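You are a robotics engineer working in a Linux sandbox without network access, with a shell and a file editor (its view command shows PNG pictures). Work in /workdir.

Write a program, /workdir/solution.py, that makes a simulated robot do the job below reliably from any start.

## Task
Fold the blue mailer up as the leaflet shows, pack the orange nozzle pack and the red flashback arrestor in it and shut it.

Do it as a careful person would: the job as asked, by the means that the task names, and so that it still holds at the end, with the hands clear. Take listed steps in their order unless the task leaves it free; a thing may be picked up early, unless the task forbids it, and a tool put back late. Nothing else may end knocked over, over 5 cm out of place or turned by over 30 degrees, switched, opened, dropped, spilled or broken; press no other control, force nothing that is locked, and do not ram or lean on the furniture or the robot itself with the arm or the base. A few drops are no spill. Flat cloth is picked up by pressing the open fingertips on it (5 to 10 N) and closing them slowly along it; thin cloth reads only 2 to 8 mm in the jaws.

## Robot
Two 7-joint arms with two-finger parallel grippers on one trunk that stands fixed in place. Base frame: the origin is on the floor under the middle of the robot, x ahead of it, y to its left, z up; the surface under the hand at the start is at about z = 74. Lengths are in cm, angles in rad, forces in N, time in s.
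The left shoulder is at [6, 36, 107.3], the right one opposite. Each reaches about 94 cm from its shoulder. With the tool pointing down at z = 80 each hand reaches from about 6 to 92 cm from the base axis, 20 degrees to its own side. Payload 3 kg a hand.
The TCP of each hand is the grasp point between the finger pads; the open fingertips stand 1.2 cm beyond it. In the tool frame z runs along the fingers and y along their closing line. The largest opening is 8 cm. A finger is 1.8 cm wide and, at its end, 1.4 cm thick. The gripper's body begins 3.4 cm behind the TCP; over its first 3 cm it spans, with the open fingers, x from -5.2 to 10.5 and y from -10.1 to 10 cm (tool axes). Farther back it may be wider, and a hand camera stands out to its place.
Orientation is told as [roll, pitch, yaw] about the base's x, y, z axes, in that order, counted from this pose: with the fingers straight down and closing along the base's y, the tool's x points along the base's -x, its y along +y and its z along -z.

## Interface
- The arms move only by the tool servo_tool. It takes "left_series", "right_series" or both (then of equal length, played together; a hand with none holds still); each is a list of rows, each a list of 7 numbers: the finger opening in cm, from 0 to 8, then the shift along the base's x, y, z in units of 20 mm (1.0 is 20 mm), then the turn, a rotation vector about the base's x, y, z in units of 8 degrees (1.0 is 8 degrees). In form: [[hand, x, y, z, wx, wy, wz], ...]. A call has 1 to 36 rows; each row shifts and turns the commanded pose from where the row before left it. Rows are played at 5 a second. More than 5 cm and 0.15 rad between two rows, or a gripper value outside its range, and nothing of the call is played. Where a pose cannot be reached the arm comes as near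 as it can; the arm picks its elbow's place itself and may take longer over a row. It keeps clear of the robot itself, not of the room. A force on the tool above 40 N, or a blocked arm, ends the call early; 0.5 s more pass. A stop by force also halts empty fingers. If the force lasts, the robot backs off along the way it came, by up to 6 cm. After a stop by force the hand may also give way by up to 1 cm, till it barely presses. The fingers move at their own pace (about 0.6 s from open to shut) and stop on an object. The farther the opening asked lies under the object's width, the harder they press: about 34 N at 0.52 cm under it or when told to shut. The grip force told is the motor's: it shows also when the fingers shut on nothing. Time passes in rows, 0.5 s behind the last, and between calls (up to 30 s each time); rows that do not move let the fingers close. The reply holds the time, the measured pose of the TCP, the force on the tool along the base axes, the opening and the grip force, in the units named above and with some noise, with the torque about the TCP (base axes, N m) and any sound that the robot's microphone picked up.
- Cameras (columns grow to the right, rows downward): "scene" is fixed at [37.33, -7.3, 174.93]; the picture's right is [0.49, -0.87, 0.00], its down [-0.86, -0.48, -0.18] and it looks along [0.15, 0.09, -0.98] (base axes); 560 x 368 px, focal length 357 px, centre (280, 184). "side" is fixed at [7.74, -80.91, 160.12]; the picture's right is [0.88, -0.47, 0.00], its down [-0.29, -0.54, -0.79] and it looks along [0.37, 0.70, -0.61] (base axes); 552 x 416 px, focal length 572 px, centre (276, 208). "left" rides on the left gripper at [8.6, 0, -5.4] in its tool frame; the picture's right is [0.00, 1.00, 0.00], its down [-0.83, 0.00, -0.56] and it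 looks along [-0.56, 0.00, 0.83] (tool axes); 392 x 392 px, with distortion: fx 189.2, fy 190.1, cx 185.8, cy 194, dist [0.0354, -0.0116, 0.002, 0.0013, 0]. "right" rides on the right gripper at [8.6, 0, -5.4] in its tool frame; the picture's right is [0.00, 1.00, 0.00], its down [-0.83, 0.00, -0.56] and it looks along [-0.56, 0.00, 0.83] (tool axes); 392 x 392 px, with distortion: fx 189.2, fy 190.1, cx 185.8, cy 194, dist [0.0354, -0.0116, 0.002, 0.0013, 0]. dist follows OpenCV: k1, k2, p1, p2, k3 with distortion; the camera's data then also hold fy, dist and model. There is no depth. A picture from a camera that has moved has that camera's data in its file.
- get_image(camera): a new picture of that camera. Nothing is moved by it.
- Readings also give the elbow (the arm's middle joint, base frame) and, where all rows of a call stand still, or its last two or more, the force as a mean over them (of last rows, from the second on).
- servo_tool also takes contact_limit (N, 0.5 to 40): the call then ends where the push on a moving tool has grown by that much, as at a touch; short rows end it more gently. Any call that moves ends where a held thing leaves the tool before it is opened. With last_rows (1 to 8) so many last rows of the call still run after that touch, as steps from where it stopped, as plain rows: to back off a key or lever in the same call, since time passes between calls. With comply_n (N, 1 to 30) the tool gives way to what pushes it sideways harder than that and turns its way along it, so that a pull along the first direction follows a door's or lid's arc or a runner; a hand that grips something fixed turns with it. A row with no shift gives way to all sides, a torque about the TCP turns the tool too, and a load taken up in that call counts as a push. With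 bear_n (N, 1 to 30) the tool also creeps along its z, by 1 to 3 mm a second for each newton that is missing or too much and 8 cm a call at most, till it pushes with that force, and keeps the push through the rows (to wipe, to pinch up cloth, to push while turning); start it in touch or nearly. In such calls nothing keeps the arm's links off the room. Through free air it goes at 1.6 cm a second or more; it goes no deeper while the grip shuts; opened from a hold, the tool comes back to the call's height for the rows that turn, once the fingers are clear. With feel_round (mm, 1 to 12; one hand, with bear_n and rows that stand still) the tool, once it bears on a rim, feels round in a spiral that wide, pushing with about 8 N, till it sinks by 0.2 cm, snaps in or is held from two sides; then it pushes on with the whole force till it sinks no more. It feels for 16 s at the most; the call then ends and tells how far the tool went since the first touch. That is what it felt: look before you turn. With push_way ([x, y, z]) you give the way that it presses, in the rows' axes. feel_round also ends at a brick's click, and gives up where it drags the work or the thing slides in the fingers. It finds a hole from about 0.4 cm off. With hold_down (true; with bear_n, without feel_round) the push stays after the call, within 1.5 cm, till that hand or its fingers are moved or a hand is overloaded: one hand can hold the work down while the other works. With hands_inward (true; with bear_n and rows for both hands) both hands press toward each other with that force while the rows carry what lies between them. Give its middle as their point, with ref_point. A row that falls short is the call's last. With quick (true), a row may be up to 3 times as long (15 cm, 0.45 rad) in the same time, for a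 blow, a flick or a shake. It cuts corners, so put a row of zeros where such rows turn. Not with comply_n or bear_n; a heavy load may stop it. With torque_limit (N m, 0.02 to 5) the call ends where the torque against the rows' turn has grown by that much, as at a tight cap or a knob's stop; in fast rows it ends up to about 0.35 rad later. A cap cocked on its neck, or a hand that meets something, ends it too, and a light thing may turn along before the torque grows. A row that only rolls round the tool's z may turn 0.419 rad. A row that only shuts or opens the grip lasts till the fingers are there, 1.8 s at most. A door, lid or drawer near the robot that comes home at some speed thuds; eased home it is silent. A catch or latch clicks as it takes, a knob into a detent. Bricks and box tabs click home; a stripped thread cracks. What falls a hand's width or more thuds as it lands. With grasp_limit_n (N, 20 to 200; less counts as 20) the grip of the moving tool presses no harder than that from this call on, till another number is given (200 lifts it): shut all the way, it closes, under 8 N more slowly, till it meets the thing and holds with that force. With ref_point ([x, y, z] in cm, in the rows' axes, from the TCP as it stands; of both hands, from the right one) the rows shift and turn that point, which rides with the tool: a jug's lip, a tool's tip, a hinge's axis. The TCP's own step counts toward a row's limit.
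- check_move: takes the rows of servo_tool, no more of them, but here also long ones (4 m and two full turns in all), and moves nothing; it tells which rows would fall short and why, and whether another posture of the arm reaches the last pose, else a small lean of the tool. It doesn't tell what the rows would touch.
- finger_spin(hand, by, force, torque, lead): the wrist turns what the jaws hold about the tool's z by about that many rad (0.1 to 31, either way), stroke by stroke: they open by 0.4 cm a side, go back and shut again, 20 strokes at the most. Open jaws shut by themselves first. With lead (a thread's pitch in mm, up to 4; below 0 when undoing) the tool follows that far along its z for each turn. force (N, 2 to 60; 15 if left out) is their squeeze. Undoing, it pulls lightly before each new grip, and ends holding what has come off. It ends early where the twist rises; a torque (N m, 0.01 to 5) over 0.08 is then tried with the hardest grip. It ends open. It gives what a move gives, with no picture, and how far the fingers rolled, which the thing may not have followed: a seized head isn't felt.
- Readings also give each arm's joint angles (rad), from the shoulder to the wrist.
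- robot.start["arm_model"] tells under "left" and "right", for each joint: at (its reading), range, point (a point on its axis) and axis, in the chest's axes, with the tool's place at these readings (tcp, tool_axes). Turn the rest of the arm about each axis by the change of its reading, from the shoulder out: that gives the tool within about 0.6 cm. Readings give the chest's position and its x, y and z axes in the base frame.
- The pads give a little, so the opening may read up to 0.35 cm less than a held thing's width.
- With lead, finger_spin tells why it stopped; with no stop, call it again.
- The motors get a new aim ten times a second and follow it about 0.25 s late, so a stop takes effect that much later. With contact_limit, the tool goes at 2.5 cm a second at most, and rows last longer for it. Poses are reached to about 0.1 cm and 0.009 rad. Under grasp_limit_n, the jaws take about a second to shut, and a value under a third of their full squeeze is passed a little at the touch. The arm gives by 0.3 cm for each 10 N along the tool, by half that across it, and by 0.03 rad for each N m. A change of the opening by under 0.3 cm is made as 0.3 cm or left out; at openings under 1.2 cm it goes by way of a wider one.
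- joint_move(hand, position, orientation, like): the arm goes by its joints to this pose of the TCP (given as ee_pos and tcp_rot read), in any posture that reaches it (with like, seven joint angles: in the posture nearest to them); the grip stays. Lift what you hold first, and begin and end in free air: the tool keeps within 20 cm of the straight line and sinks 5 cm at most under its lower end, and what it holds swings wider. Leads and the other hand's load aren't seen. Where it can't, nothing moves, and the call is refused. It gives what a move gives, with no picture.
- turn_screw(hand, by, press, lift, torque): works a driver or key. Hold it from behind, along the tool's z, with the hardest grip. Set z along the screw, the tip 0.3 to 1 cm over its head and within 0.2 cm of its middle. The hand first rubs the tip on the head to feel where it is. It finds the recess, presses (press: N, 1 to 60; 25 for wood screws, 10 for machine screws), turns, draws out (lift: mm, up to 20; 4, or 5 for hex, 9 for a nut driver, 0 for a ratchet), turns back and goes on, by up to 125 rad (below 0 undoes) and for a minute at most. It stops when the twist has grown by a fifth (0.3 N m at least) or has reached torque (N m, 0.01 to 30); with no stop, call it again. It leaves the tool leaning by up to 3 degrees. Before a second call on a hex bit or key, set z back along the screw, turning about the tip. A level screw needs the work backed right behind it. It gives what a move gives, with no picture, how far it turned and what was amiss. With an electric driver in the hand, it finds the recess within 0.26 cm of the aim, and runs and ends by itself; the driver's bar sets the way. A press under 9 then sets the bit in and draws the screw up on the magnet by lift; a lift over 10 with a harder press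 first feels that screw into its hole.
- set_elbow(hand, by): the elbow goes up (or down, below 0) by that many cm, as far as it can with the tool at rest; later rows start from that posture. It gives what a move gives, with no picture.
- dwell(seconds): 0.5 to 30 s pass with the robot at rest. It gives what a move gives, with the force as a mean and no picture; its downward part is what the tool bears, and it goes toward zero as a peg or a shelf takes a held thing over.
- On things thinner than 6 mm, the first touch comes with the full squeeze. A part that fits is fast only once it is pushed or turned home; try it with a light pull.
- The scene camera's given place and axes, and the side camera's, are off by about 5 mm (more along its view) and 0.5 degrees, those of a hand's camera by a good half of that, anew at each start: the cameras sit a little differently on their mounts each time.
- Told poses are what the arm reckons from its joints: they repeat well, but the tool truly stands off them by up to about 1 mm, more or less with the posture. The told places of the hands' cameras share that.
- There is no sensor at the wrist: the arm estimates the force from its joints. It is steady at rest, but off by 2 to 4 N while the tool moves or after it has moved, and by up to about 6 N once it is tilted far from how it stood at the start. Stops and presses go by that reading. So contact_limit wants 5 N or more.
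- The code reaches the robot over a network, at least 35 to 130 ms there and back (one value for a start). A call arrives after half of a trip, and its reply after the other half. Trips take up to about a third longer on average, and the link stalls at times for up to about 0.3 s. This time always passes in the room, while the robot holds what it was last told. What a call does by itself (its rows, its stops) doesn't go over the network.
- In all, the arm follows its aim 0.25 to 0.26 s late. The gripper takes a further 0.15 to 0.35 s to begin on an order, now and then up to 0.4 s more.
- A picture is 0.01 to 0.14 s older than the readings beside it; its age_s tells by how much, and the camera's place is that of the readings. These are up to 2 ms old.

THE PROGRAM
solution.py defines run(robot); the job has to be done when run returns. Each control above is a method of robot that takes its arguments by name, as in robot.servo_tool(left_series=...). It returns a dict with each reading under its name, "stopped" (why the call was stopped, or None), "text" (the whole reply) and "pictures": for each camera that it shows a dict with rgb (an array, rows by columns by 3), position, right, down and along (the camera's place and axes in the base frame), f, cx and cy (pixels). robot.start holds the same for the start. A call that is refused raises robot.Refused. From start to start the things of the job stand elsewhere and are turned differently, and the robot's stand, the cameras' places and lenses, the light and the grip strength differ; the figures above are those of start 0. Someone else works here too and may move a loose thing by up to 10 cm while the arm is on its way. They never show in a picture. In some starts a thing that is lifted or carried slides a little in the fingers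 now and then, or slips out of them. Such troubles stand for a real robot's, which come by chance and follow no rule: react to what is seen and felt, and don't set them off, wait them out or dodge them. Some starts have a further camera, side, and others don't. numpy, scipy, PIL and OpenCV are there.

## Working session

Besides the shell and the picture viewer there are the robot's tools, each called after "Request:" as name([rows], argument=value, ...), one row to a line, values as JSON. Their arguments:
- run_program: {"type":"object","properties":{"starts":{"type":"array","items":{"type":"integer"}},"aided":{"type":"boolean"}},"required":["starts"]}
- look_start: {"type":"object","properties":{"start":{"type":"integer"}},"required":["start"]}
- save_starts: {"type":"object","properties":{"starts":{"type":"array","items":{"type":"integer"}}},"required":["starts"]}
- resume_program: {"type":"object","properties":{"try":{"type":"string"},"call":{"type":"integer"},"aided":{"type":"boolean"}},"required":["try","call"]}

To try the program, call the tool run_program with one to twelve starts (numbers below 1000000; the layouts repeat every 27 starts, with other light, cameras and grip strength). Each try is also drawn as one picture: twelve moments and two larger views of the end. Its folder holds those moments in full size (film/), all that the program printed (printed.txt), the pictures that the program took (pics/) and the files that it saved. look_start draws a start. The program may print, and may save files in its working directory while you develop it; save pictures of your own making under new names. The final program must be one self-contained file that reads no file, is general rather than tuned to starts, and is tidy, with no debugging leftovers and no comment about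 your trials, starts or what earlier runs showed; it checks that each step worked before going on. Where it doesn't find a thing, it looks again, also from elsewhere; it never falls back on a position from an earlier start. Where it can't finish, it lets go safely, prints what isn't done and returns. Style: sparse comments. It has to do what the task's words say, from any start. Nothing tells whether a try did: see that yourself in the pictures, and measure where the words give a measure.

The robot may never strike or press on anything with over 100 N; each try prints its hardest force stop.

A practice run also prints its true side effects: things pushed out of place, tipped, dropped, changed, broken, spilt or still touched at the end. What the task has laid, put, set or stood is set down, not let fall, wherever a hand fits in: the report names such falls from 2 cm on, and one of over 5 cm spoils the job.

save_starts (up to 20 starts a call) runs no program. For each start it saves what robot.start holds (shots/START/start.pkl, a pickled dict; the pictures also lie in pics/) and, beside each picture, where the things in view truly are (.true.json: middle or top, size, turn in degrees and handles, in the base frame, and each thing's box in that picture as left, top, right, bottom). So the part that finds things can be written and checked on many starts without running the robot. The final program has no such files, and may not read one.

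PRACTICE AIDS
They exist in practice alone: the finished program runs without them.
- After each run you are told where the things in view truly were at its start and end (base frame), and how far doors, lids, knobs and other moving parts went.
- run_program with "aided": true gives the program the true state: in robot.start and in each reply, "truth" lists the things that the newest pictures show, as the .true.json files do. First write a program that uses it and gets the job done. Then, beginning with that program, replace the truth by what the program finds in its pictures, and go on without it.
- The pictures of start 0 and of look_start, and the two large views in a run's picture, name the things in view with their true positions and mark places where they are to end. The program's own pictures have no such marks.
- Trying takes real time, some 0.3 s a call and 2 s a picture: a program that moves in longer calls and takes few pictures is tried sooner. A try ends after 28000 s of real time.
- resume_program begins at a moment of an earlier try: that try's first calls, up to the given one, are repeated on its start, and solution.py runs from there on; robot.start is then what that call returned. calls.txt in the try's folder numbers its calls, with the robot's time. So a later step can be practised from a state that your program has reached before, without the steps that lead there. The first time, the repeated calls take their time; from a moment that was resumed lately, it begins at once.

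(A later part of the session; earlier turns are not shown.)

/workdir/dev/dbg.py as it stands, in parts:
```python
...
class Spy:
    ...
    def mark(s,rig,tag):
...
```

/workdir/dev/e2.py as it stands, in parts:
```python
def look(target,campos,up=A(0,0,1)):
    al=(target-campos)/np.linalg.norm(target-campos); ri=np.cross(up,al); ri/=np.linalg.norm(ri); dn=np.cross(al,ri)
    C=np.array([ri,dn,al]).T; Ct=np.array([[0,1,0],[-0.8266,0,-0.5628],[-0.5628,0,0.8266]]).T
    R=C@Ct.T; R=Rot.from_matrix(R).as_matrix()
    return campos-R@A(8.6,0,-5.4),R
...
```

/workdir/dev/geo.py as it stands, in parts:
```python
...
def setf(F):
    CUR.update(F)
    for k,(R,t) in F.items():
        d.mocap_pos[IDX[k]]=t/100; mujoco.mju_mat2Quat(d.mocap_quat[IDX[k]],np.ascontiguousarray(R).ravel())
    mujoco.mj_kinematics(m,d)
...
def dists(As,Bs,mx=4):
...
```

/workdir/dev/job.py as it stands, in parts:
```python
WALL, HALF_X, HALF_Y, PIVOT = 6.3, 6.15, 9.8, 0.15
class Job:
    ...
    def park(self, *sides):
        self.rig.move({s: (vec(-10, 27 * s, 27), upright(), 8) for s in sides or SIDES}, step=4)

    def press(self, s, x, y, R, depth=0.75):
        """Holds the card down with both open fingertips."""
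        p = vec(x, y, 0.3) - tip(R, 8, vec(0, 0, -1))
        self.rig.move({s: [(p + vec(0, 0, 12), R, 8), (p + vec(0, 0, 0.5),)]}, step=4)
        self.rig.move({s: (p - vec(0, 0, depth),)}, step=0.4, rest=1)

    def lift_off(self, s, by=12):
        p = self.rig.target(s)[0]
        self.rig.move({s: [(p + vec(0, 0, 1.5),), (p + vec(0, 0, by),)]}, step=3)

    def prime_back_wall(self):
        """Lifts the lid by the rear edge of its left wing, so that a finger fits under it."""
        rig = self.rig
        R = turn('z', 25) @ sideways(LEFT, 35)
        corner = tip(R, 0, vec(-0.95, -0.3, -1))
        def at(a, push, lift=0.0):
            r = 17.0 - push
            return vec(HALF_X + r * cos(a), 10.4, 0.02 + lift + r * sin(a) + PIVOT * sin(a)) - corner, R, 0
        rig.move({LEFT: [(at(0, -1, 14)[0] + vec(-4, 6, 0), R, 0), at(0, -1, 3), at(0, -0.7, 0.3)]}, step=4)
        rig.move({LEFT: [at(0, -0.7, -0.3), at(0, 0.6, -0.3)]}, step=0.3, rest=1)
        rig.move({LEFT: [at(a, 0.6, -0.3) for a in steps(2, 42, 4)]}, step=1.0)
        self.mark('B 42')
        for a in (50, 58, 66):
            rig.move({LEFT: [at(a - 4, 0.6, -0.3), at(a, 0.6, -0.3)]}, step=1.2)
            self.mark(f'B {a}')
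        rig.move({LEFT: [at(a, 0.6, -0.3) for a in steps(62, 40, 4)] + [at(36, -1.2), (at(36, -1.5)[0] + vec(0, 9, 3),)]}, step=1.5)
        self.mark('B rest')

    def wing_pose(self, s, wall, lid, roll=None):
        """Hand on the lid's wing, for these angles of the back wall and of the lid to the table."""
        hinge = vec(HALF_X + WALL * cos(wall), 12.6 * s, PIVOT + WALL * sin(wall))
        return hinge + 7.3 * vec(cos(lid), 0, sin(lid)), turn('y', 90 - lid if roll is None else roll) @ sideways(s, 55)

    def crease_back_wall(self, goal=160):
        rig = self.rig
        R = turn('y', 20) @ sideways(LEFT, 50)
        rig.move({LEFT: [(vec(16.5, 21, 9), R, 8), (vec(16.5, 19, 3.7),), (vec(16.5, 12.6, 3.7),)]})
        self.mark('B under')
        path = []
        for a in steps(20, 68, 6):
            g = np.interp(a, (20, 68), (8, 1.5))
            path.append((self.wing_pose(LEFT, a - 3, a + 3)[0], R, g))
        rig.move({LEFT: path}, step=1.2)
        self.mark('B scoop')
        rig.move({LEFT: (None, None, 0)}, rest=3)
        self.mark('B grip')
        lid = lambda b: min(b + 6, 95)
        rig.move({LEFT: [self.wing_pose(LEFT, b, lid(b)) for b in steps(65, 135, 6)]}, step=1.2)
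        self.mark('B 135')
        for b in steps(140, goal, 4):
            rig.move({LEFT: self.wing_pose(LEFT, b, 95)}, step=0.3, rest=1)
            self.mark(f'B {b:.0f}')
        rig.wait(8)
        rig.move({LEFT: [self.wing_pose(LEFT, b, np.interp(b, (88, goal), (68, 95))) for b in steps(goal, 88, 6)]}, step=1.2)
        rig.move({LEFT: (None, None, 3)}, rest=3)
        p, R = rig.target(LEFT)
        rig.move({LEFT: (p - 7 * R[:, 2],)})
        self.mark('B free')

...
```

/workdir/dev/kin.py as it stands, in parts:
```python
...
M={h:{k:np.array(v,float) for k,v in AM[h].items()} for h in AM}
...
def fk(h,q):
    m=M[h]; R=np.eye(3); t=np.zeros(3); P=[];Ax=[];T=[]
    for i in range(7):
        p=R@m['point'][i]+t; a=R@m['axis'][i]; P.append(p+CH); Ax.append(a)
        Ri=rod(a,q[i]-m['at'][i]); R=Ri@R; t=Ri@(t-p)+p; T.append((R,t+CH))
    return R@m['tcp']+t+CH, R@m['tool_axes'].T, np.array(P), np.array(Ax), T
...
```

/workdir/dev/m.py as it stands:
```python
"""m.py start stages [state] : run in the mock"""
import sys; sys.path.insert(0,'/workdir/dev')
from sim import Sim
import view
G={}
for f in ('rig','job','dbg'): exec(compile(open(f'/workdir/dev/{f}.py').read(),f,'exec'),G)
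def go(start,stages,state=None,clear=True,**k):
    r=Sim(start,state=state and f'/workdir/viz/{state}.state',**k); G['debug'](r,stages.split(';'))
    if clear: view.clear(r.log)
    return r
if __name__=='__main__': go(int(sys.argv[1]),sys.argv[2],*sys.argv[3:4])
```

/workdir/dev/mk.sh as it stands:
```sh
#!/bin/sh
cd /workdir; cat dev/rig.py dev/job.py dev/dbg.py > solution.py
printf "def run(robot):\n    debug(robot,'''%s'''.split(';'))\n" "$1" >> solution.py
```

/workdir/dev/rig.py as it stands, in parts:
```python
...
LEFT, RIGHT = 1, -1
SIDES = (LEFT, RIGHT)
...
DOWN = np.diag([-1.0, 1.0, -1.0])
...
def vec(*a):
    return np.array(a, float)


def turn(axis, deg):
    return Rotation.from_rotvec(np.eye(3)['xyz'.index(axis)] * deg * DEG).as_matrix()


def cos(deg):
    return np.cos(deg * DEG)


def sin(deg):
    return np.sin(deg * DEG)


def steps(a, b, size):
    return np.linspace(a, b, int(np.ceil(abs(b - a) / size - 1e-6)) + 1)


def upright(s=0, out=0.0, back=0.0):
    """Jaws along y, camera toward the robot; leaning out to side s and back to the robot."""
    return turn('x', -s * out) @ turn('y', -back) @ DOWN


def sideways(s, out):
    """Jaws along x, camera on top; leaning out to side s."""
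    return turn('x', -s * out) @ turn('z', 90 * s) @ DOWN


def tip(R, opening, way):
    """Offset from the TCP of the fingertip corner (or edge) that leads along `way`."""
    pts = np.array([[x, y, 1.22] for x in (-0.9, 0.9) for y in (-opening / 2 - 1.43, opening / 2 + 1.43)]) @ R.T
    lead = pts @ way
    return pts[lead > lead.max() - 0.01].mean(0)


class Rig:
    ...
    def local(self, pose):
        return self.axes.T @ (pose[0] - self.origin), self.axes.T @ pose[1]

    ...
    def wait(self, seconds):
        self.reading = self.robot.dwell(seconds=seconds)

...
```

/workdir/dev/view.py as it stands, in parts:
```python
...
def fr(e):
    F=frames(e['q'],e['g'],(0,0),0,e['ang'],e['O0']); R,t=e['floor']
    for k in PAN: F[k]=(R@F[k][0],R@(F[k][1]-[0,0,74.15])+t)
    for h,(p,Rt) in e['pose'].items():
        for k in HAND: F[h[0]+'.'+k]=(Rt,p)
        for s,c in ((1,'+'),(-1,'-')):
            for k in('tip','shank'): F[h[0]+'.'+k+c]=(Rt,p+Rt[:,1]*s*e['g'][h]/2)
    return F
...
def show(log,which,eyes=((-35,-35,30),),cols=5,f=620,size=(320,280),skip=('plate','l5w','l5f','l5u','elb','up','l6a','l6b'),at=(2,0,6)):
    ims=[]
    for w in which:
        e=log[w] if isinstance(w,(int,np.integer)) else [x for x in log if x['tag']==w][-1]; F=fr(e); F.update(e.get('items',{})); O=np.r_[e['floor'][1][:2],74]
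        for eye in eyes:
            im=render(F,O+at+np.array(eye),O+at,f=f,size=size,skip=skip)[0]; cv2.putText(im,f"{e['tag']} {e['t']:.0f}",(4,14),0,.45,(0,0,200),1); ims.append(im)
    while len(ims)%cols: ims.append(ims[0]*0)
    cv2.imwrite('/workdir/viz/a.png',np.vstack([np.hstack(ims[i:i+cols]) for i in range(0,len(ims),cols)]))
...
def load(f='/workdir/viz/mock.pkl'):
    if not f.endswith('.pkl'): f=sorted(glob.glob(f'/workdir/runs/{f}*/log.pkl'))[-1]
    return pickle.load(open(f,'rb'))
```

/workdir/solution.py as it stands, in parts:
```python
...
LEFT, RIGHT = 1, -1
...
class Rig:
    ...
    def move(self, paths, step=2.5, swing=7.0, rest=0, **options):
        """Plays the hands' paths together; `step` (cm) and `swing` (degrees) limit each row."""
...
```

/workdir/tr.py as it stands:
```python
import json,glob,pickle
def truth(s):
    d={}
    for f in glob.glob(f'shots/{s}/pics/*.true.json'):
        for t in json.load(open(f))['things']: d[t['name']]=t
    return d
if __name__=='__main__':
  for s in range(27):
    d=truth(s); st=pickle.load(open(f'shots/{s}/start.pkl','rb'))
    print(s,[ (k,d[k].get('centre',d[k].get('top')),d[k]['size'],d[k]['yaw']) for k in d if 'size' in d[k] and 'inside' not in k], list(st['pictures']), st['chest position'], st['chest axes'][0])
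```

Request:
run_program(starts=[0], aided=true)

```text
start 0: the program ran to its end; ended at 12 s after 5 calls; force stops 1, the hardest at 40 N; side effects: mailer is still touched; picture: runs/020_start0/film.png
truly, at the start (base frame, cm): blue mailer middle [47.5, 8.0, 74.1], turned -90.0 degrees; orange nozzle pack middle [52.2, 41.3, 74.9], turned 89.0 degrees; blue mailer inside top [47.9, 8.0, 74.3], turned -90.0 degrees; red flashback arrestor middle [57.6, -24.7, 75.0], turned -64.0 degrees; blue mailer left inner wall middle [47.5, 27.9, 74.1], turned to 0.0 degrees (shut 90.0, open 0.0); blue mailer left wall top middle [47.5, 24.5, 74.1], turned to 0.0 degrees (shut 90.0, open 0.0); blue mailer right wall top middle [47.5, -8.5, 74.1], turned to 0.0 degrees (shut 90.0, open 0.0); blue mailer right outer wall middle [47.5, -5.0, 74.1], turned to 0.0 degrees (shut 90.0, open 0.0); blue mailer right inner wall middle [47.5, -11.9, 74.1], turned to 0.0 degrees (shut 90.0, open 0.0); blue mailer left outer wall middle [47.5, 21.0, 74.1], turned to 0.0 degrees (shut 90.0, open 0.0); blue mailer left front ear middle [38.3, 20.3, 74.1], turned to -0.0 degrees (shut 90.0, open 0.0); blue mailer right back ear middle [56.7, -4.2, 74.1], turned to 0.0 degrees (shut 90.0, open 0.0); blue mailer right front ear middle [38.3, -4.2, 74.1], turned to -0.0 degrees (shut 90.0, open 0.0); blue mailer left back ear middle [56.7, 20.3, 74.1], turned to 0.0 degrees (shut 90.0, open 0.0); blue mailer back wall middle [56.8, 8.0, 74.1], turned to -0.0 degrees (shut 90.0, open 0.0); blue mailer front wall middle [38.2, 8.0, 74.1], turned to 0.0 degrees (shut 90.0, open 0.0)
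truly, at the end (base frame, cm): blue mailer middle [47.5, 8.1, 74.2], turned -90.0 degrees; orange nozzle pack middle [52.2, 41.3, 74.9], turned 89.0 degrees; blue mailer inside top [47.9, 8.1, 74.3], turned -90.0 degrees; red flashback arrestor middle [57.6, -24.7, 75.0], turned -64.0 degrees; blue mailer front wall middle [38.2, 8.1, 74.2], turned to 0.0 degrees (shut 90.0, open 0.0); blue mailer left lid wing middle [66.1, 19.1, 74.2], turned to 0.0 degrees (shut 90.0, open 0.0); blue mailer tuck flap middle [74.7, 8.1, 74.2], turned to 0.0 degrees (shut 90.0, open 0.0); blue mailer lid middle [66.0, 8.1, 74.1], turned to 0.0 degrees (shut 90.0, open 0.0); blue mailer back wall middle [56.8, 8.1, 74.2], turned to -0.0 degrees (shut 90.0, open 0.0); blue mailer right front ear middle [38.3, -4.2, 74.2], turned to 0.0 degrees (shut 90.0, open 0.0); blue mailer left front ear middle [38.3, 20.3, 74.2], turned to 0.0 degrees (shut 90.0, open 0.0); blue mailer right outer wall middle [47.5, -4.9, 74.2], turned to 0.0 degrees (shut 90.0, open 0.0); blue mailer left outer wall middle [47.5, 21.1, 74.2], turned to 0.0 degrees (shut 90.0, open 0.0); blue mailer left back ear middle [56.7, 20.3, 74.2], turned to 0.0 degrees (shut 90.0, open 0.0); blue mailer right wall top middle [47.5, -8.4, 74.2], turned to -0.0 degrees (shut 90.0, open 0.0); blue mailer left wall top middle [47.5, 24.6, 74.2], turned to -0.0 degrees (shut 90.0, open 0.0)
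truly, parts that move: blue mailer left inner wall turns from 90 (shut) to 0 (open) degrees: 0 at the start, 0 to 0 on the way, -0 at the end; blue mailer left wall top turns from 90 (shut) to 0 (open) degrees: 0 at the start, 0 to 0 on the way, -0 at the end; blue mailer right wall top turns from 90 (shut) to 0 (open) degrees: 0 at the start, 0 to 0 on the way, -0 at the end; blue mailer right outer wall turns from 90 (shut) to 0 (open) degrees: 0 at the start, 0 to 0 on the way, 0 at the end; blue mailer right inner wall turns from 90 (shut) to 0 (open) degrees: 0 at the start, 0 to 0 on the way, -0 at the end; blue mailer left outer wall turns from 90 (shut) to 0 (open) degrees: 0 at the start, 0 to 0 on the way, 0 at the end; blue mailer left front ear turns from 90 (shut) to 0 (open) degrees: -0 at the start, -0 to -0 on the way, 0 at the end; blue mailer right back ear turns from 90 (shut) to 0 (open) degrees: 0 at the start, 0 to 0 on the way, 0 at the end
[3] hold t=6 re-0.01,-0.00,0.72  @47.5,8.0,-0.1 y0
  NOTE ['stopped in row 3 (left hand): the force on the tool passed its limit at 40 N (the readings are from after the stop); the commanded pose is now the measured one']
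[5] TROUBLE t=12  @47.5,8.1,-0.1 y0
TROUBLE stopped in row 3 (left hand): the force on the tool passed its limit at 40 N (the readings are from after the stop); the commanded pose is now the mea
```

```bash
cd /workdir; python3 - <<'E'
import sys; sys.path.insert(0,'dev')
import view, numpy as np
from geo import *
np.set_printoptions(precision=2,suppress=True)
for run,idx in (('020',(4,5)),('019',(4,5,6))):
  log=view.load(run)
  for i in idx:
    e=log[i]; print(run,e['t'],e['pose']['left'][0]-[47.5,8,74],e['q']['left'],e['g'])
    setf(view.fr(e)); print(dists(L,['table','leaflet']+CARD,1.2)[:6])
E
cat runs/020_start0/printed.txt | tail -3 | cut -c1-300; ls runs/020_start0
```

```text
020 11.1 [25.16 10.95  1.95] [0.1  0.84 0.14 1.74 1.11 0.43 1.18] {'left': 0.0, 'right': 7.98}
[(0.43, 'l.tip+', 'table'), (0.43, 'l.tip-', 'table'), (0.69, 'l.tip+', 'lW'), (1.17, 'l.tip+', 'Lid')]
020 12.2 [25.11 11.    1.56] [0.1  0.84 0.14 1.73 1.12 0.42 1.18] {'left': 0.0, 'right': 8.01}
[(0.04, 'l.tip+', 'table'), (0.04, 'l.tip-', 'table'), (0.58, 'l.tip+', 'lW'), (0.83, 'l.tip+', 'Lid'), (1.02, 'l.tip+', 'T')]
019 11.1 [24.8  11.94  1.99] [0.09 0.83 0.14 1.75 1.13 0.44 1.16] {'left': 0.0, 'right': 8.01}
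[(0.47, 'l.tip+', 'table'), (0.47, 'l.tip-', 'table'), (0.67, 'l.tip+', 'lW')]
019 12.3 [24.81 12.02  1.51] [0.08 0.84 0.14 1.75 1.13 0.44 1.15] {'left': 0.0, 'right': 8.01}
[(-0.01, 'l.tip+', 'table'), (-0.01, 'l.tip-', 'table'), (0.64, 'l.tip+', 'lW')]
019 14.1 [23.84 12.05  1.53] [0.07 0.82 0.16 1.78 1.16 0.41 1.11] {'left': 0.0, 'right': 8.01}
[(-0.2, 'l.tip+', 'lW'), (0.0, 'l.tip+', 'table'), (0.01, 'l.tip-', 'table')]
  NOTE ['stopped in row 3 (left hand): the force on the tool passed its limit at 40 N (the readings are from after the stop); the commanded pose is now the measured one']
[5] TROUBLE t=12  @47.5,8.1,-0.1 y0
TROUBLE stopped in row 3 (left hand): the force on the tool passed its limit at 40 N (the readings are from after the stop); the commanded pose is now the mea
calls.txt
film
film.png
log.pkl
pics
printed.txt
solution.py
```

```bash
cd /workdir; python3 - <<'E'
s=open('dev/job.py').read()
s=s.replace("""        rig.move({LEFT: [at(0, -0.7, -0.3), at(0, 0.6, -0.3)]}, step=0.3, rest=1)
""","""        rig.move({LEFT: at(0, -0.7, -0.25)}, step=0.08)
        rig.move({LEFT: at(0, 0.6, -0.25)}, step=0.2)
""").replace("0.6, -0.3","0.6, -0.25")
open('dev/job.py','w').write(s)
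E
sh dev/mk.sh back_wall; python3 -m py_compile solution.py
```

```text
(no output)
```

Request:
run_program(starts=[0], aided=true)

```text
start 0: the program ran to its end; ended at 68 s after 27 calls; force stops 0; side effects: none; picture: runs/021_start0/film.png
truly, at the start (base frame, cm): blue mailer middle [47.5, 8.0, 74.1], turned -90.0 degrees; orange nozzle pack middle [52.2, 41.3, 74.9], turned 89.0 degrees; blue mailer inside top [47.9, 8.0, 74.3], turned -90.0 degrees; red flashback arrestor middle [57.6, -24.7, 75.0], turned -64.0 degrees; blue mailer left inner wall middle [47.5, 27.9, 74.1], turned to 0.0 degrees (shut 90.0, open 0.0); blue mailer left wall top middle [47.5, 24.5, 74.1], turned to 0.0 degrees (shut 90.0, open 0.0); blue mailer right wall top middle [47.5, -8.5, 74.1], turned to 0.0 degrees (shut 90.0, open 0.0); blue mailer right outer wall middle [47.5, -5.0, 74.1], turned to 0.0 degrees (shut 90.0, open 0.0); blue mailer right inner wall middle [47.5, -11.9, 74.1], turned to 0.0 degrees (shut 90.0, open 0.0); blue mailer left outer wall middle [47.5, 21.0, 74.1], turned to 0.0 degrees (shut 90.0, open 0.0); blue mailer left front ear middle [38.3, 20.3, 74.1], turned to -0.0 degrees (shut 90.0, open 0.0); blue mailer right back ear middle [56.7, -4.2, 74.1], turned to 0.0 degrees (shut 90.0, open 0.0); blue mailer right front ear middle [38.3, -4.2, 74.1], turned to -0.0 degrees (shut 90.0, open 0.0); blue mailer left back ear middle [56.7, 20.3, 74.1], turned to 0.0 degrees (shut 90.0, open 0.0); blue mailer back wall middle [56.8, 8.0, 74.1], turned to -0.0 degrees (shut 90.0, open 0.0); blue mailer front wall middle [38.2, 8.0, 74.1], turned to 0.0 degrees (shut 90.0, open 0.0)
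truly, at the end (base frame, cm): blue mailer middle [47.4, 8.1, 74.1], turned -89.0 degrees; orange nozzle pack middle [52.2, 41.3, 74.9], turned 89.0 degrees; blue mailer inside top [47.8, 8.1, 74.3], turned -89.0 degrees; red flashback arrestor middle [57.6, -24.7, 75.0], turned -64.0 degrees; blue mailer left lid wing middle [56.7, 19.2, 85.7], turned to -0.8 degrees (shut 90.0, open 0.0); blue mailer left inner wall middle [47.3, 28.0, 74.2], turned to -0.0 degrees (shut 90.0, open 0.0); blue mailer right lid wing middle [56.8, -2.8, 85.7], turned to 0.0 degrees (shut 90.0, open 0.0); blue mailer right inner wall middle [47.6, -11.8, 74.2], turned to -0.0 degrees (shut 90.0, open 0.0); blue mailer left wall top middle [47.3, 24.6, 74.2], turned to -0.0 degrees (shut 90.0, open 0.0); blue mailer right wall top middle [47.6, -8.4, 74.2], turned to -0.0 degrees (shut 90.0, open 0.0); blue mailer left front ear middle [38.2, 20.3, 74.2], turned to 0.0 degrees (shut 90.0, open 0.0); blue mailer right front ear middle [38.4, -4.2, 74.2], turned to 0.0 degrees (shut 90.0, open 0.0); blue mailer left outer wall middle [47.3, 21.1, 74.2], turned to 0.0 degrees (shut 90.0, open 0.0); blue mailer right outer wall middle [47.6, -4.9, 74.2], turned to 0.0 degrees (shut 90.0, open 0.0); blue mailer left back ear middle [55.3, 19.8, 77.2], turned to -40.7 degrees (shut 90.0, open 0.0); blue mailer right back ear middle [55.5, -3.4, 77.2], turned to -40.7 degrees (shut 90.0, open 0.0)
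truly, parts that move: blue mailer left inner wall turns from 90 (shut) to 0 (open) degrees: 0 at the start, 0 to 0 on the way, -0 at the end; blue mailer left wall top turns from 90 (shut) to 0 (open) degrees: 0 at the start, 0 to 0 on the way, -0 at the end; blue mailer right wall top turns from 90 (shut) to 0 (open) degrees: 0 at the start, 0 to 0 on the way, -0 at the end; blue mailer right outer wall turns from 90 (shut) to 0 (open) degrees: 0 at the start, 0 to 0 on the way, 0 at the end; blue mailer right inner wall turns from 90 (shut) to 0 (open) degrees: 0 at the start, 0 to 0 on the way, -0 at the end; blue mailer left outer wall turns from 90 (shut) to 0 (open) degrees: 0 at the start, 0 to 0 on the way, 0 at the end; blue mailer left front ear turns from 90 (shut) to 0 (open) degrees: -0 at the start, -0 to -0 on the way, 0 at the end; blue mailer right back ear turns from 90 (shut) to 0 (open) degrees: 0 at the start, -72.5 to 0 on the way, -40.7 at the end
[3] hold t=6 re-0.04,-0.00,0.72  @47.5,8.0,-0.1 y0
[7] B 42 t=20 le0.04,0.19,0.20 re-0.13,0.05,0.72 B=26 Lid=23 lW=9 @47.4,8.1,-0.1 y1
[8] B 50 t=21 B=32 Lid=26 lW=8 @47.4,8.1,-0.1 y1
[9] B 58 t=22 le0.01,0.11,0.15 B=38 Lid=28 lW=7 @47.4,8.1,-0.1 y1
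[10] B 66 t=23 B=10 Lid=6 @47.4,8.1,-0.1 y1
[11] B rest t=27 B=10 Lid=6? @47.4,8.1,-0.1 y1
[12] B under t=30 B=10 Lid=7 @47.4,8.1,-0.1 y1
[13] B scoop t=34 le-0.11,0.06,0.04 B=52 Lid=23 lW=7 @47.4,8.1,0.0 y1
[14] B grip t=36 le0.11,0.08,0.25 B=61 Lid=11 @47.4,8.1,-0.1 y1
[15] B 135 t=40 le-0.13,-0.03,0.53 B=133 Lid=-38 @47.4,8.1,-0.1 y1
[16] B 140 t=41 B=138 Lid=-43 lBe=-6 @47.4,8.1,-0.1 y1
[17] B 144 t=42 le-0.20,-0.03,0.51 B=142 Lid=-47 lBe=-15 @47.4,8.1,-0.1 y1
[18] B 148 t=43 le-0.12,-0.03,0.65 B=145 Lid=-49 lBe=-22 @47.4,8.1,-0.1 y1
[19] B 152 t=45 le-0.11,-0.02,0.74 B=148 Lid=-52 lBe=-32 @47.4,8.1,-0.1 y1
[20] B 156 t=46 le-0.16,-0.02,0.57 B=154 Lid=-59 lBe=-54 @47.4,8.1,-0.1 y1
[21] B 160 t=47 le-0.15,-0.03,0.51 B=159 Lid=-64 lBe=-70 rBe=-70 @47.4,8.1,-0.1 y1
[25] B free t=62 le-0.13,0.04,0.06 B=90 Lid=-30 lBe=-41 rBe=-41 @47.4,8.2,-0.1 y1
[27] parked t=68 B=90? Lid=-30? lBe=-41 rBe=-41 @47.4,8.1,-0.1 y1
== done back_wall calls 27
```

```bash
cd /workdir; python3 - <<'E'
s=open('dev/job.py').read()
a=s.index("        rig.move({LEFT: [at(a, 0.6, -0.25) for a in steps(2, 42, 4)]}"); b=s.index("    def wing_pose")
s=s[:a]+"""        rig.move({LEFT: [at(a, 0.6, -0.25) for a in steps(2, 56, 4)]}, step=1.2)
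        self.mark('B 56')
        rig.move({LEFT: [at(a, 0.6, -0.25) for a in steps(52, 40, 4)] + [at(36, -1.2), (at(36, -1.5)[0] + vec(0, 9, 3),)]}, step=1.5)
        self.mark('B rest')

"""+s[b:]
s=s.replace("goal=160","goal=146").replace("""        for b in steps(140, goal, 4):
            rig.move({LEFT: self.wing_pose(LEFT, b, 95)}, step=0.3, rest=1)
            self.mark(f'B {b:.0f}')
""","""        rig.move({LEFT: self.wing_pose(LEFT, goal, 95)}, step=0.3, rest=1)
        self.mark('B over')
""").replace("np.interp(b, (88, goal), (68, 95))) for b in steps(goal, 88, 6)","np.interp(b, (83, goal), (60, 95))) for b in steps(goal, 83, 6)")
s+='''
    def front_wall(self, goal=150):
        rig = self.rig
        self.look()
        self.press(RIGHT, 0.5, -13.5, upright(back=-3))
        self.mark('F hold')
        R = turn('z', 20) @ sideways(LEFT, 40)
        corner = tip(R, 0, vec(1, 0, -1))
        def at(a, push, lift=-0.25):
            r = WALL - push
            return vec(-HALF_X - r * cos(a), -4.5, lift + (r + PIVOT) * sin(a)) - corner, R, 0
        rig.move({LEFT: [(at(0, -1, 14)[0] + vec(-2, 6, 0), R, 0), at(0, -1, 3), at(0, -0.7, 0.3)]}, step=4)
        rig.move({LEFT: at(0, -0.7)}, step=0.08)
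        rig.move({LEFT: at(0, 0.5)}, step=0.2)
        self.mark('F push')
        rig.move({LEFT: [at(a, 0.45) for a in steps(3, 52, 4)]}, step=0.6)
        self.mark('F 52')
        rig.move({LEFT: [at(a, 0.45) for a in steps(48, 32, 4)] + [at(28, -1), at(28, -4)]}, step=1)
        self.mark('F rest')
        R = turn('y', -30) @ sideways(LEFT, 40)
        def at(a, r):
            inward = vec(sin(a), 0, cos(a))
            way = vec(1, 0, -0.3) if a < 120 else inward
            return vec(-HALF_X - r * cos(a), 5.5, PIVOT + r * sin(a)) - 0.15 * inward - tip(R, 0, vec(1, 0, -0.6)), R, 0
        rig.move({LEFT: [(at(10, 9)[0] + vec(0, 0, 3), R, 0), at(8, 8)]})
        rig.move({LEFT: [at(10, 6)] + [at(a, np.interp(a, (14, 50), (5.7, 5.0))) for a in steps(14, 134, 8)]}, step=1)
        self.mark('F 134')
        rig.move({LEFT: at(goal, 5.0)}, step=0.3, rest=1)
        self.mark('F over')
        rig.wait(8)
        rig.move({LEFT: [at(a, 5.0) for a in steps(goal, 70, 8)] + [(at(70, 5.0)[0] + vec(-3, 5, 6),)]}, step=1.2)
        self.mark('F free')
        self.lift_off(RIGHT)
        self.park()
        self.mark('parked')
'''
open('dev/job.py','w').write(s)
E
python3 dev/m.py 0 'back_wall;front_wall' | cut -c1-250 | grep -v "J|r7=0.0$"
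```

```text
[3] hold t=6 re0.00,-0.00,0.74  @47.5,8.0,0.0 y0 || r.tip+|floor=11 r.tip-|floor=11
[7] B 56 t=18 B=3 Lid=13 @47.5,8.0,0.0 y0 || l.tip+|lW=11 l.tip+|table=12 l.tip-|table=4 r.tip+|floor=11 r.tip-|floor=11
[8] B rest t=21 B=3 Lid=13 @47.5,8.0,0.0 y0 || r.tip+|floor=11 r.tip-|floor=11
[9] B under t=24 B=5 Lid=14 @47.5,8.0,0.0 y0 || l.tip-|lW=0.5 r.tip+|floor=11 r.tip-|floor=11
[10] B scoop t=28 B=49 Lid=27 lW=7 @47.4,8.0,0.0 y0 || l.tip-|lW=1.8 r.tip+|floor=11 r.tip-|floor=11
[11] B grip t=29 le0.31,0.08,0.21 B=60 Lid=12 lW=2 @47.4,8.0,0.0 y0 || l.tip+|lW=25 l.tip-|lW=33 r.tip+|floor=11 r.tip-|floor=11
[12] B 135 t=33 le0.01,0.05,0.30 B=132 Lid=-37 lBe=-2 rBe=-2 @47.4,8.0,0.0 y0 || floor|lBe=10 floor|rBe=10 l.tip+|lW=21 l.tip-|lW=27 lO|lBe=5 r.tip+|floor=12 r.tip-|floor=11 rO|rBe=5
[13] B over t=35 le0.09,0.05,0.45 B=139 Lid=-43 lBe=-8 rBe=-8 @47.4,8.0,0.0 y0 || floor|lBe=63 floor|rBe=63 l.tip+|lW=23 l.tip-|lW=22 lO|lBe=13 r.tip+|floor=11 r.tip-|floor=11 rO|rBe=13
[17] B free t=41 B=76 Lid=-24 @47.4,8.0,0.0 y0 || floor|lBe=45 floor|rBe=45 l.tip+|lW=21 l.tip-|lW=22 lO|lBe=11 r.tip+|floor=14 r.tip-|floor=13 rO|rBe=11
[19] parked t=46 B=76 Lid=-25 @47.4,8.0,0.0 y0 || 
== done back_wall calls 19
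[21] F hold t=50 re-0.01,-0.00,0.72 B=76 Lid=-25 @47.4,8.0,0.0 y0 || r.tip+|floor=13 r.tip-|rI=9
[24] F push t=59 le-0.55,0.02,0.25 B=76 Lid=-25 @47.4,8.0,0.0 y0 || l.tip+|table=5 l.tip-|F=10 l.tip-|table=13 r.tip+|floor=13 r.tip-|rI=9
[25] F 52 t=62 le-0.47,0.03,0.26 re0.08,-0.01,0.72 F=47 B=76 Lid=-25 @47.6,8.0,0.0 y-0 || l.tip-|F=13 r.tip+|floor=13 r.tip-|rI=9
[26] F rest t=64 F=25 B=76 Lid=-25 @47.6,8.0,0.0 y-0 || l.tip-|F=13 r.tip+|floor=13 r.tip-|rI=9
[28] F 134 t=71 le-0.09,-0.01,0.13 F=129 B=76 Lid=-25 @47.7,8.0,0.0 y-0 || floor|lFe=2.8 floor|rFe=2.8 l.tip+|table=34 l.tip-|F=4 lO|lFe=1.9 r.tip+|floor=13 r.tip-|rI=9 rO|rFe=1.9
[29] F over t=73 le-0.42,-0.01,0.52 F=139 B=76 Lid=-25 lFe=-7 rFe=-7 @47.7,8.0,0.0 y-0 || floor|lFe=45 floor|rFe=45 l.tip-|F=19 lO|lFe=11 r.shank+|F=6 r.tip+|floor=17 r.tip-|rI=11 rO|rFe=11
[31] F free t=78 F=80 B=76 Lid=-25 @47.7,8.0,0.0 y-1 || floor|lFe=49 floor|rFe=49 l.tip-|F=17 lO|lFe=12 r.shank+|F=5 r.tip+|floor=13 r.tip-|rI=11 rO|rFe=12
[33] parked t=82 F=80 B=76 Lid=-25 @47.7,8.0,0.0 y-1 || r.tip-|rI=0.2
== done front_wall calls 33
  clr B over r.l6b|T=1.0
  clr B free r.l6b|T=1.0
  clr parked J|l4=0.0
  clr F push J|l4=0.0 J|l5=0.1 l.cam|r.l5w=1.6
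  clr F 52 l.cam|r.l5w=-0.1
  clr F rest l.cam|r.l5w=0.0 J|l5=0.1
  clr F 134 J|l5=0.1
  clr F over l.body|table=0.7
  clr F free J|l4=0.1 l.body|table=0.6
```

```bash
cd /workdir; python3 - <<'E'
import sys; sys.path.insert(0,'dev')
import view
log=view.load()
view.show(log,['F 52','F over'],eyes=((-45,10,35),(0,0.1,75),(5,70,20)),cols=3,f=420,size=(400,340),skip=('plate',),at=(-5,0,8))
E
```

```text
(no output)
```

View /workdir/viz/a.png

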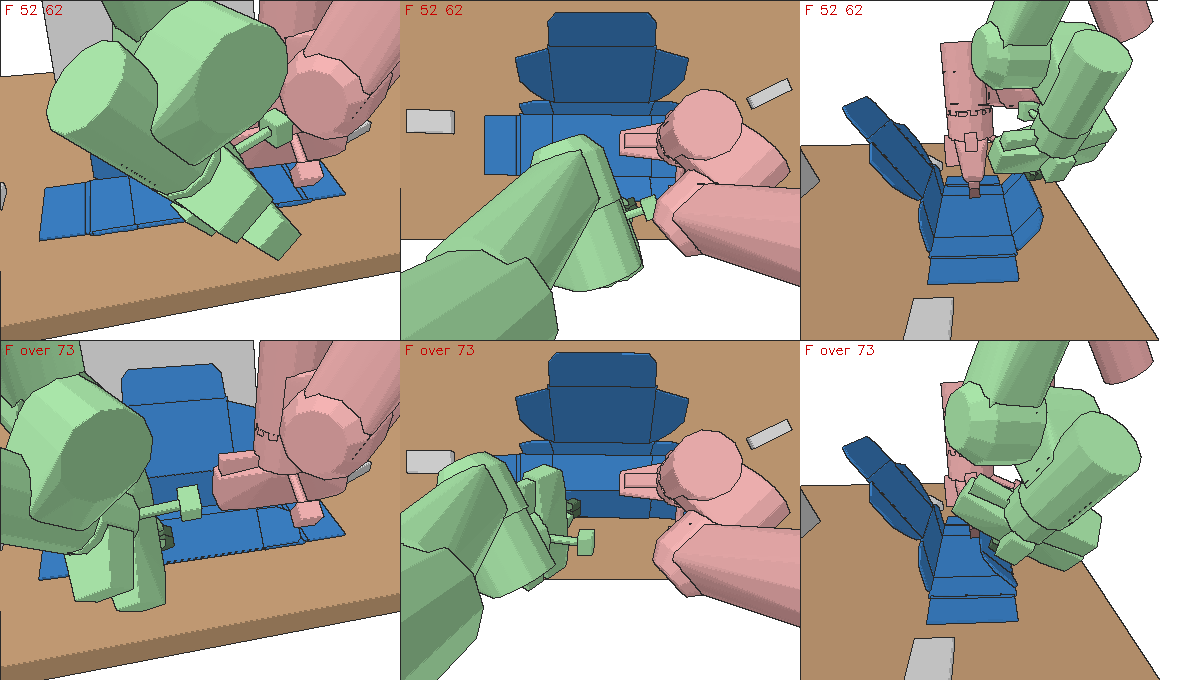

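```bash
cd /workdir; python3 - <<'E'
s=open('dev/job.py').read()
s=s.replace("self.rig.move({s: (vec(-10, 27 * s, 27), upright(), 8) for s in sides or SIDES}, step=4)","self.rig.move({s: (*self.rig.local((vec(45, self.rig.origin[1] + 27 * s, 102), DOWN)), 8) for s in sides or SIDES}, step=4)")
s=s.replace("self.press(RIGHT, 0.5, -13.5, upright(back=-3))","self.press(RIGHT, 0.8, -14.0, upright(back=-5))")
s=s.replace("R = turn('z', 20) @ sideways(LEFT, 40)","R = turn('z', 15) @ sideways(LEFT, 47)").replace("r * cos(a), -4.5,","r * cos(a), -3.7,")
s=s.replace("""[(at(10, 9)[0] + vec(0, 0, 3), R, 0), at(8, 8)]})
        rig.move({LEFT: [at(10, 6)] + [at(a, np.interp(a, (14, 50), (5.7, 5.0))) for a in steps(14, 134, 8)]}, step=1)""","""[(at(14, 9)[0] + vec(0, 0, 3), R, 0), at(14, 8)]})
        rig.move({LEFT: [at(a, np.interp(a, (14, 50), (6.2, 5.0))) for a in steps(20, 134, 8)]}, step=1)""").replace("turn('y', -30) @ sideways(LEFT, 40)","turn('y', -25) @ sideways(LEFT, 40)")
s=s.replace("""            way = vec(1, 0, -0.3) if a < 120 else inward
""","")
s+='''
    def ear_pose(self, s, end, a, yaw, r=4.2):
        """Closed fingers behind the ear at the front (end -1) or back (end 1) of side s, for its angle a."""
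        R = turn('z', -yaw * s * end) @ sideways(s, 68)
        along, push = vec(-end * sin(a), s * cos(a), 0), vec(-end * cos(a), -s * sin(a), 0)
        p = vec(end * 6.6, s * 9.5, 0) + r * along - 0.15 * push - tip(R, 0, vec(-end, -s, 0))
        return vec(p[0], p[1], 4.2), R, 0

    def ears(self, s):
        rig = self.rig
        self.look()
        self.press(-s, 0, -s * 17.5, upright())
        self.mark('E hold')
        at = lambda a, r=4.2: self.ear_pose(s, -1, a, 28, r)
        rig.move({s: [(at(-35, 9)[0] + vec(0, 0, 12), at(0)[1], 0), at(-35, 9), at(-35)]}, step=3)
        rig.move({s: [at(a) for a in steps(-25, 100, 10)]}, step=1)
        self.mark('E front')
        rig.move({s: [at(a) for a in steps(90, 50, 10)] + [at(40, 9)]}, step=1.5)
        at = lambda a, r=4.2: self.ear_pose(s, 1, a, 0, r)
        rig.move({s: [(vec(0, s * 19.5, 4.2), at(0)[1]), (vec(at(-35)[0][0], s * 19.5, 4.2),), at(-35)]})
        self.mark('E round')
        rig.move({s: [at(a) for a in steps(-25, 100, 10)]}, step=1)
        self.mark('E back')
        rig.move({s: [at(a) for a in steps(90, 60, 10)] + [(vec(3, s * 16, 4.2),), (vec(0, s * 16.5, 4.2), None, 5.5)]}, step=1.5, rest=2)
        self.mark('E open')
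        rig.move({s: (vec(0, s * 7.4, 4.2),)}, step=0.8, rest=1)
        self.mark('E both')
        rig.wait(6)
        rig.move({s: [(vec(0, s * 15, 4.2),), (vec(-2, s * 20, 14),)]}, step=1.5)
        self.mark('E free')
        self.lift_off(-s)
        self.park()
        self.mark('parked')
'''
open('dev/job.py','w').write(s)
E
python3 dev/m.py 0 'front_wall;ears(1);ears(-1)' back_wall | cut -c1-300 | grep -v "J|r7=0.0$"
```

```text
[2] F hold t=50 re-0.01,-0.00,0.73 B=76 Lid=-25 @47.4,8.0,0.0 y0 || r.tip+|floor=6 r.tip+|rO=5 r.tip-|rI=10
[5] F push t=59 le-0.51,0.02,0.25 B=76 Lid=-25 @47.4,8.0,0.0 y0 || l.tip+|table=4 l.tip-|F=7 l.tip-|table=12 r.tip+|floor=6 r.tip+|rO=5 r.tip-|rI=10
[6] F 52 t=62 re0.08,-0.01,0.73 F=47 B=76 Lid=-25 @47.6,8.0,0.0 y-0 || l.tip-|F=13 r.tip+|floor=7 r.tip+|rO=5 r.tip-|rI=10
[7] F rest t=64 F=25 B=76 Lid=-25 @47.7,8.0,0.0 y-0 || l.tip-|F=13 r.tip+|floor=7 r.tip+|rO=5 r.tip-|rI=10
[9] F 134 t=70 le-0.09,-0.01,0.13 F=129 B=76 Lid=-25 @47.7,8.0,0.0 y-1 || floor|lFe=2.4 floor|rFe=2.4 l.tip-|F=4 lO|lFe=1.6 r.tip+|floor=7 r.tip+|rO=5 r.tip-|rI=10 rO|rFe=1.6
[10] F over t=72 le-0.32,-0.01,0.43 F=141 B=76 Lid=-25 lFe=-9 rFe=-9 @47.7,8.0,0.0 y-1 || floor|lFe=68 floor|rFe=68 l.tip-|F=15 lO|lFe=13 r.tip+|floor=6 r.tip+|rO=5 r.tip-|rI=10 rO|rFe=13
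[12] F free t=77 F=81 B=76 Lid=-25 @47.8,8.0,0.0 y-1 || floor|lFe=65 floor|rFe=65 l.tip-|F=14 lO|lFe=12 r.tip+|floor=7 r.tip+|rO=5 r.tip-|rI=10 rO|rFe=12
[14] parked t=82 F=81 B=76 Lid=-25 @47.8,8.0,0.0 y-1 || 
== done front_wall calls 14
[16] E hold t=86 re0.00,-0.00,0.73 F=81 B=76 Lid=-25 @47.8,8.0,0.0 y-1 || r.tip+|rO=12 r.tip-|rI=10
[18] E front t=94 le0.02,0.13,0.02 F=79 B=76 Lid=-25 lFe=134 @47.8,8.0,0.0 y-1 || REACH|left=7 floor|lFe=2.8 l.tip+|lFe=12 l.tip-|lFe=1.4 r.tip+|rO=12 r.tip-|rI=10
[20] E round t=100 F=81 B=76 Lid=-25 lFe=78 @47.8,8.0,0.0 y-1 || l.tip+|lFe=1.7 r.tip+|rO=12 r.tip-|rI=10
[21] E back t=103 le0.02,0.23,0.03 F=81 B=88 Lid=-24 lFe=78 lBe=116 @47.8,8.0,0.0 y-1 || l.tip+|lBe=1.4 l.tip-|lBe=6 r.tip+|rO=12 r.tip-|rI=10
[22] E open t=106 F=81 B=76 Lid=-25 lFe=78 lBe=67 @47.8,8.0,0.0 y-1 || l.tip+|lBe=0.5 l.tip-|lBe=4 r.tip+|rO=12 r.tip-|rI=10
[23] E both t=109 le-0.00,0.14,0.02 F=79 B=75 Lid=-24 lFe=143 lBe=140 @47.8,8.0,0.2 y-1 t1 || l.body|lW=0.8 l.tip+|lFe=2.3 l.tip-|lBe=1.7 r.tip+|rO=12 r.tip-|rI=10
[25] E free t=113 F=81 B=76 Lid=-25 lFe=83 lBe=81 @47.8,8.0,0.0 y-1 || l.body|lW=1.5 l.tip+|lFe=1.3 l.tip-|lBe=1.3 r.tip+|rO=12 r.tip-|rI=10
[27] parked t=118 F=81 B=76 Lid=-24 lFe=83 lBe=81 @47.8,8.0,0.0 y-1 || r.tip+|rO=0.2
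== done ears(1) calls 27
[29] E hold t=122 le-0.02,0.20,0.98 F=84 B=78 Lid=-24 lFe=78 lBe=77 @47.9,7.9,0.0 y-1 || l.body|lBe=16 l.body|lFe=15 l.tip+|lI=5
[31] E front t=131 le0.22,0.14,0.76 re0.03,-0.17,0.01 F=92 B=67 Lid=-25 lFe=81 lBe=82 rFe=144 @47.6,8.0,0.1 y-2 t1 || floor|rFe=8 l.body|lBe=15 l.body|lFe=16 l.tip+|lI=11 lO|lFe=5 r.shank-|rFe=1.0 r.tip+|rFe=1.4 r.tip-|rFe=24 rO|rFe=4
[33] E round t=136 le0.17,0.06,0.75 F=92 B=66 Lid=-25 lFe=81 lBe=81 rFe=110 @47.4,8.0,0.0 y-2 || floor|rFe=1.2 l.body|lBe=2.9 l.body|lFe=13 l.tip+|lI=11 lO|lFe=2.8 r.tip-|rFe=2.4
[34] E back t=139 re0.03,-0.12,0.01 F=92 B=65 Lid=-25 lFe=82 lBe=81 rFe=110 rBe=110 @47.4,7.9,0.0 y-2 || floor|rFe=1.2 l.body|lBe=2.7 l.body|lFe=12 l.tip+|lI=11 lO|lFe=2.7 r.tip+|rBe=2.6 r.tip-|rBe=1.4
[35] E open t=142 F=92 B=65 Lid=-25 lFe=82 lBe=81 rFe=109 rBe=63 @47.3,7.9,0.0 y-2 || floor|rFe=1.3 l.body|lBe=2.3 l.body|lFe=11 l.tip+|lI=11 lO|lFe=2.7 r.tip+|rBe=2.0 r.tip-|rBe=0.6
[36] E both t=145 re-0.00,-0.21,0.02 F=92 B=64 Lid=-23 lFe=84 lBe=83 lO=2 rFe=144 rBe=143 rO=-3 rW=2 @47.3,8.0,0.4 y-2 t2 || floor|rFe=1.2 l.body|lBe=2.4 l.body|lFe=11 l.tip+|lI=12 lO|lFe=5 r.blk|rO=0.6 r.body|rW=3 r.tip+|rBe=2.2 r.tip-|rFe=2.0
[38] E free t=150 F=92 B=63 Lid=-25 lFe=83 lBe=80 rFe=109 rBe=83 @47.3,8.0,0.0 y-2 || floor|rFe=0.9 l.body|lBe=2.3 l.body|lFe=11 l.tip+|lI=11 l.tip-|lO=1.7 lO|lFe=5 r.blk|rO=0.7 r.body|rW=1.8 r.tip+|rBe=2.0 r.tip-|rFe=1.8
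[40] parked t=155 F=82 B=77 Lid=-24 lFe=83 lBe=81 rFe=84 rBe=83 @47.3,8.0,0.0 y-2 || l.body|lFe=3
== done ears(-1) calls 40
  clr F push J|l4=0.0 l.blk|table=0.8
  clr F 52 l.blk|table=0.8 l.cam|r.l5w=1.8
  clr F rest l.cam|r.l5w=2.2
  clr F free J|l4=0.1
  clr parked J|l4=0.1
  clr E front J|l4=0.0 J|r4=0.1
```

```bash
cd /workdir; python3 - <<'E'
import sys; sys.path.insert(0,'dev')
from tr import truth
import numpy as np
from kin import *
for s in range(27):
    t=truth(s); m=t['blue mailer']; c=np.array(m['centre'][:2]); o=f"{s:2d} {c} {m['yaw']+90:.0f}"
    for k in('orange nozzle pack','red flashback arrestor'):
        if k in t:
            i=t[k]; p=np.array(i['centre'][:2])-c; a=np.radians(i['yaw']); ext=abs(np.sin(a))*i['size'][0]/2+abs(np.cos(a))*i['size'][1]/2
            o+=f" | {p[0]:.1f},{p[1]:.1f} a{i['yaw']:.0f} near{abs(p[1])-ext:.1f}"
    print(o)
for q4 in (2.6,2.8,2.9,3.04):
    q=M['left']['at'].copy(); q[3]=q4; P=fk('left',q)[2]; print(q4,np.linalg.norm(P[4]-P[1]).round(1),np.linalg.norm(P[5]-P[1]).round(1))
E
```

```text
 0 [47.5  8. ] 0 | 4.7,33.3 a89 near29.0 | 10.1,-32.7 a-64 near28.7
 1 [52.5  3. ] 0 | 5.8,35.3 a61 near30.6 | 9.1,-32.1 a119 near28.1
 2 [52.5 -2. ] 0 | 9.3,37.2 a-107 near32.5 | 7.3,-28.4 a-170 near26.6
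 3 [47.5  8. ] 0 | 7.8,37.9 a146 near33.8 | 7.2,-29.5 a-62 near25.5
 4 [52.5  8. ] 0 | 7.3,34.3 a6 near31.8 | 8.3,-33.4 a156 near30.8
 5 [52.5  3. ] 0 | 6.1,32.6 a-95 near28.2 | 10.0,-36.0 a137 near32.5
 6 [57.5  3. ] 0 | 8.6,34.2 a-114 near29.5 | 10.5,-34.0 a50 near30.3
 7 [57.5  8. ] 0 | 5.7,37.4 a-151 near33.5 | 7.9,-29.4 a17 near27.2
 8 [57.5  8. ] 0 | 5.7,34.5 a72 near29.8 | 6.2,-37.0 a-111 near32.9
 9 [52.5 -2. ] 0 | 5.0,37.9 a31 near33.9 | 9.3,-29.5 a-169 near27.7
10 [52.5 -2. ] 0 | 9.4,37.4 a32 near33.4 | 5.6,-38.1 a-107 near34.0
11 [52.5  8. ] 0 | 6.7,33.4 a6 near30.9 | 10.2,-30.8 a-110 near26.7
12 [53.3  8.1] 0 | 7.3,32.1 a165 near29.0 | 9.7,-37.9 a-168 near36.0
13 [52.5  8. ] 0 | 5.7,37.4 a-33 near33.3 | 10.4,-37.1 a-24 near34.5
14 [57.5  8. ] 0 | 10.1,36.5 a163 near33.2 | 8.9,-32.9 a-104 near28.8
15 [52.5  3. ] 0 | 9.7,37.4 a-94 near33.0 | 10.8,-33.4 a146 near30.3
16 [47.5  8. ] 0 | 6.5,33.2 a-80 near28.6 | 7.6,-29.2 a40 near25.8
17 [52.5 -2. ] 0 | 4.4,35.8 a147 near31.7 | 7.7,-32.4 a78 near28.3
18 [52.5  3. ] 0 | 5.6,33.4 a-8 near30.7 | 10.9,-35.6 a-84 near31.6
19 [48.4 -4.2] 0 | 6.8,43.4 a-119 near38.7 | 6.7,-23.1 a-128 near19.3
20 [57.5  8. ] 0 | 7.1,37.7 a86 near33.3 | 9.9,-29.1 a42 near25.6
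21 [52.5 -2. ] 0 | 9.5,37.9 a-88 near33.6 | 9.6,-30.7 a-21 near28.3
22 [57.7  0. ] 1 | 6.4,37.2 a180 near35.1 | 6.4,-31.4 a71 near27.3
23 [52.5 -2. ] 0 | 9.3,33.5 a51 near28.9 | 7.8,-32.2 a-148 near29.2
24 [57.5 13. ] 0 | 8.7,31.3 a162 near28.0 | 8.5,-28.8 a-77 near24.7
25 [52.5  8. ] 0 | 10.9,36.5 a55 near31.8 | 8.5,-34.5 a43 near31.0
26 [52.5 -2. ] 0 | 9.1,35.5 a-31 near31.5 | 9.8,-32.1 a-14 near30.1
2.6 35.2 35.2
2.8 28.9 28.9
2.9 25.7 25.7
3.04 21.2 21.2
```

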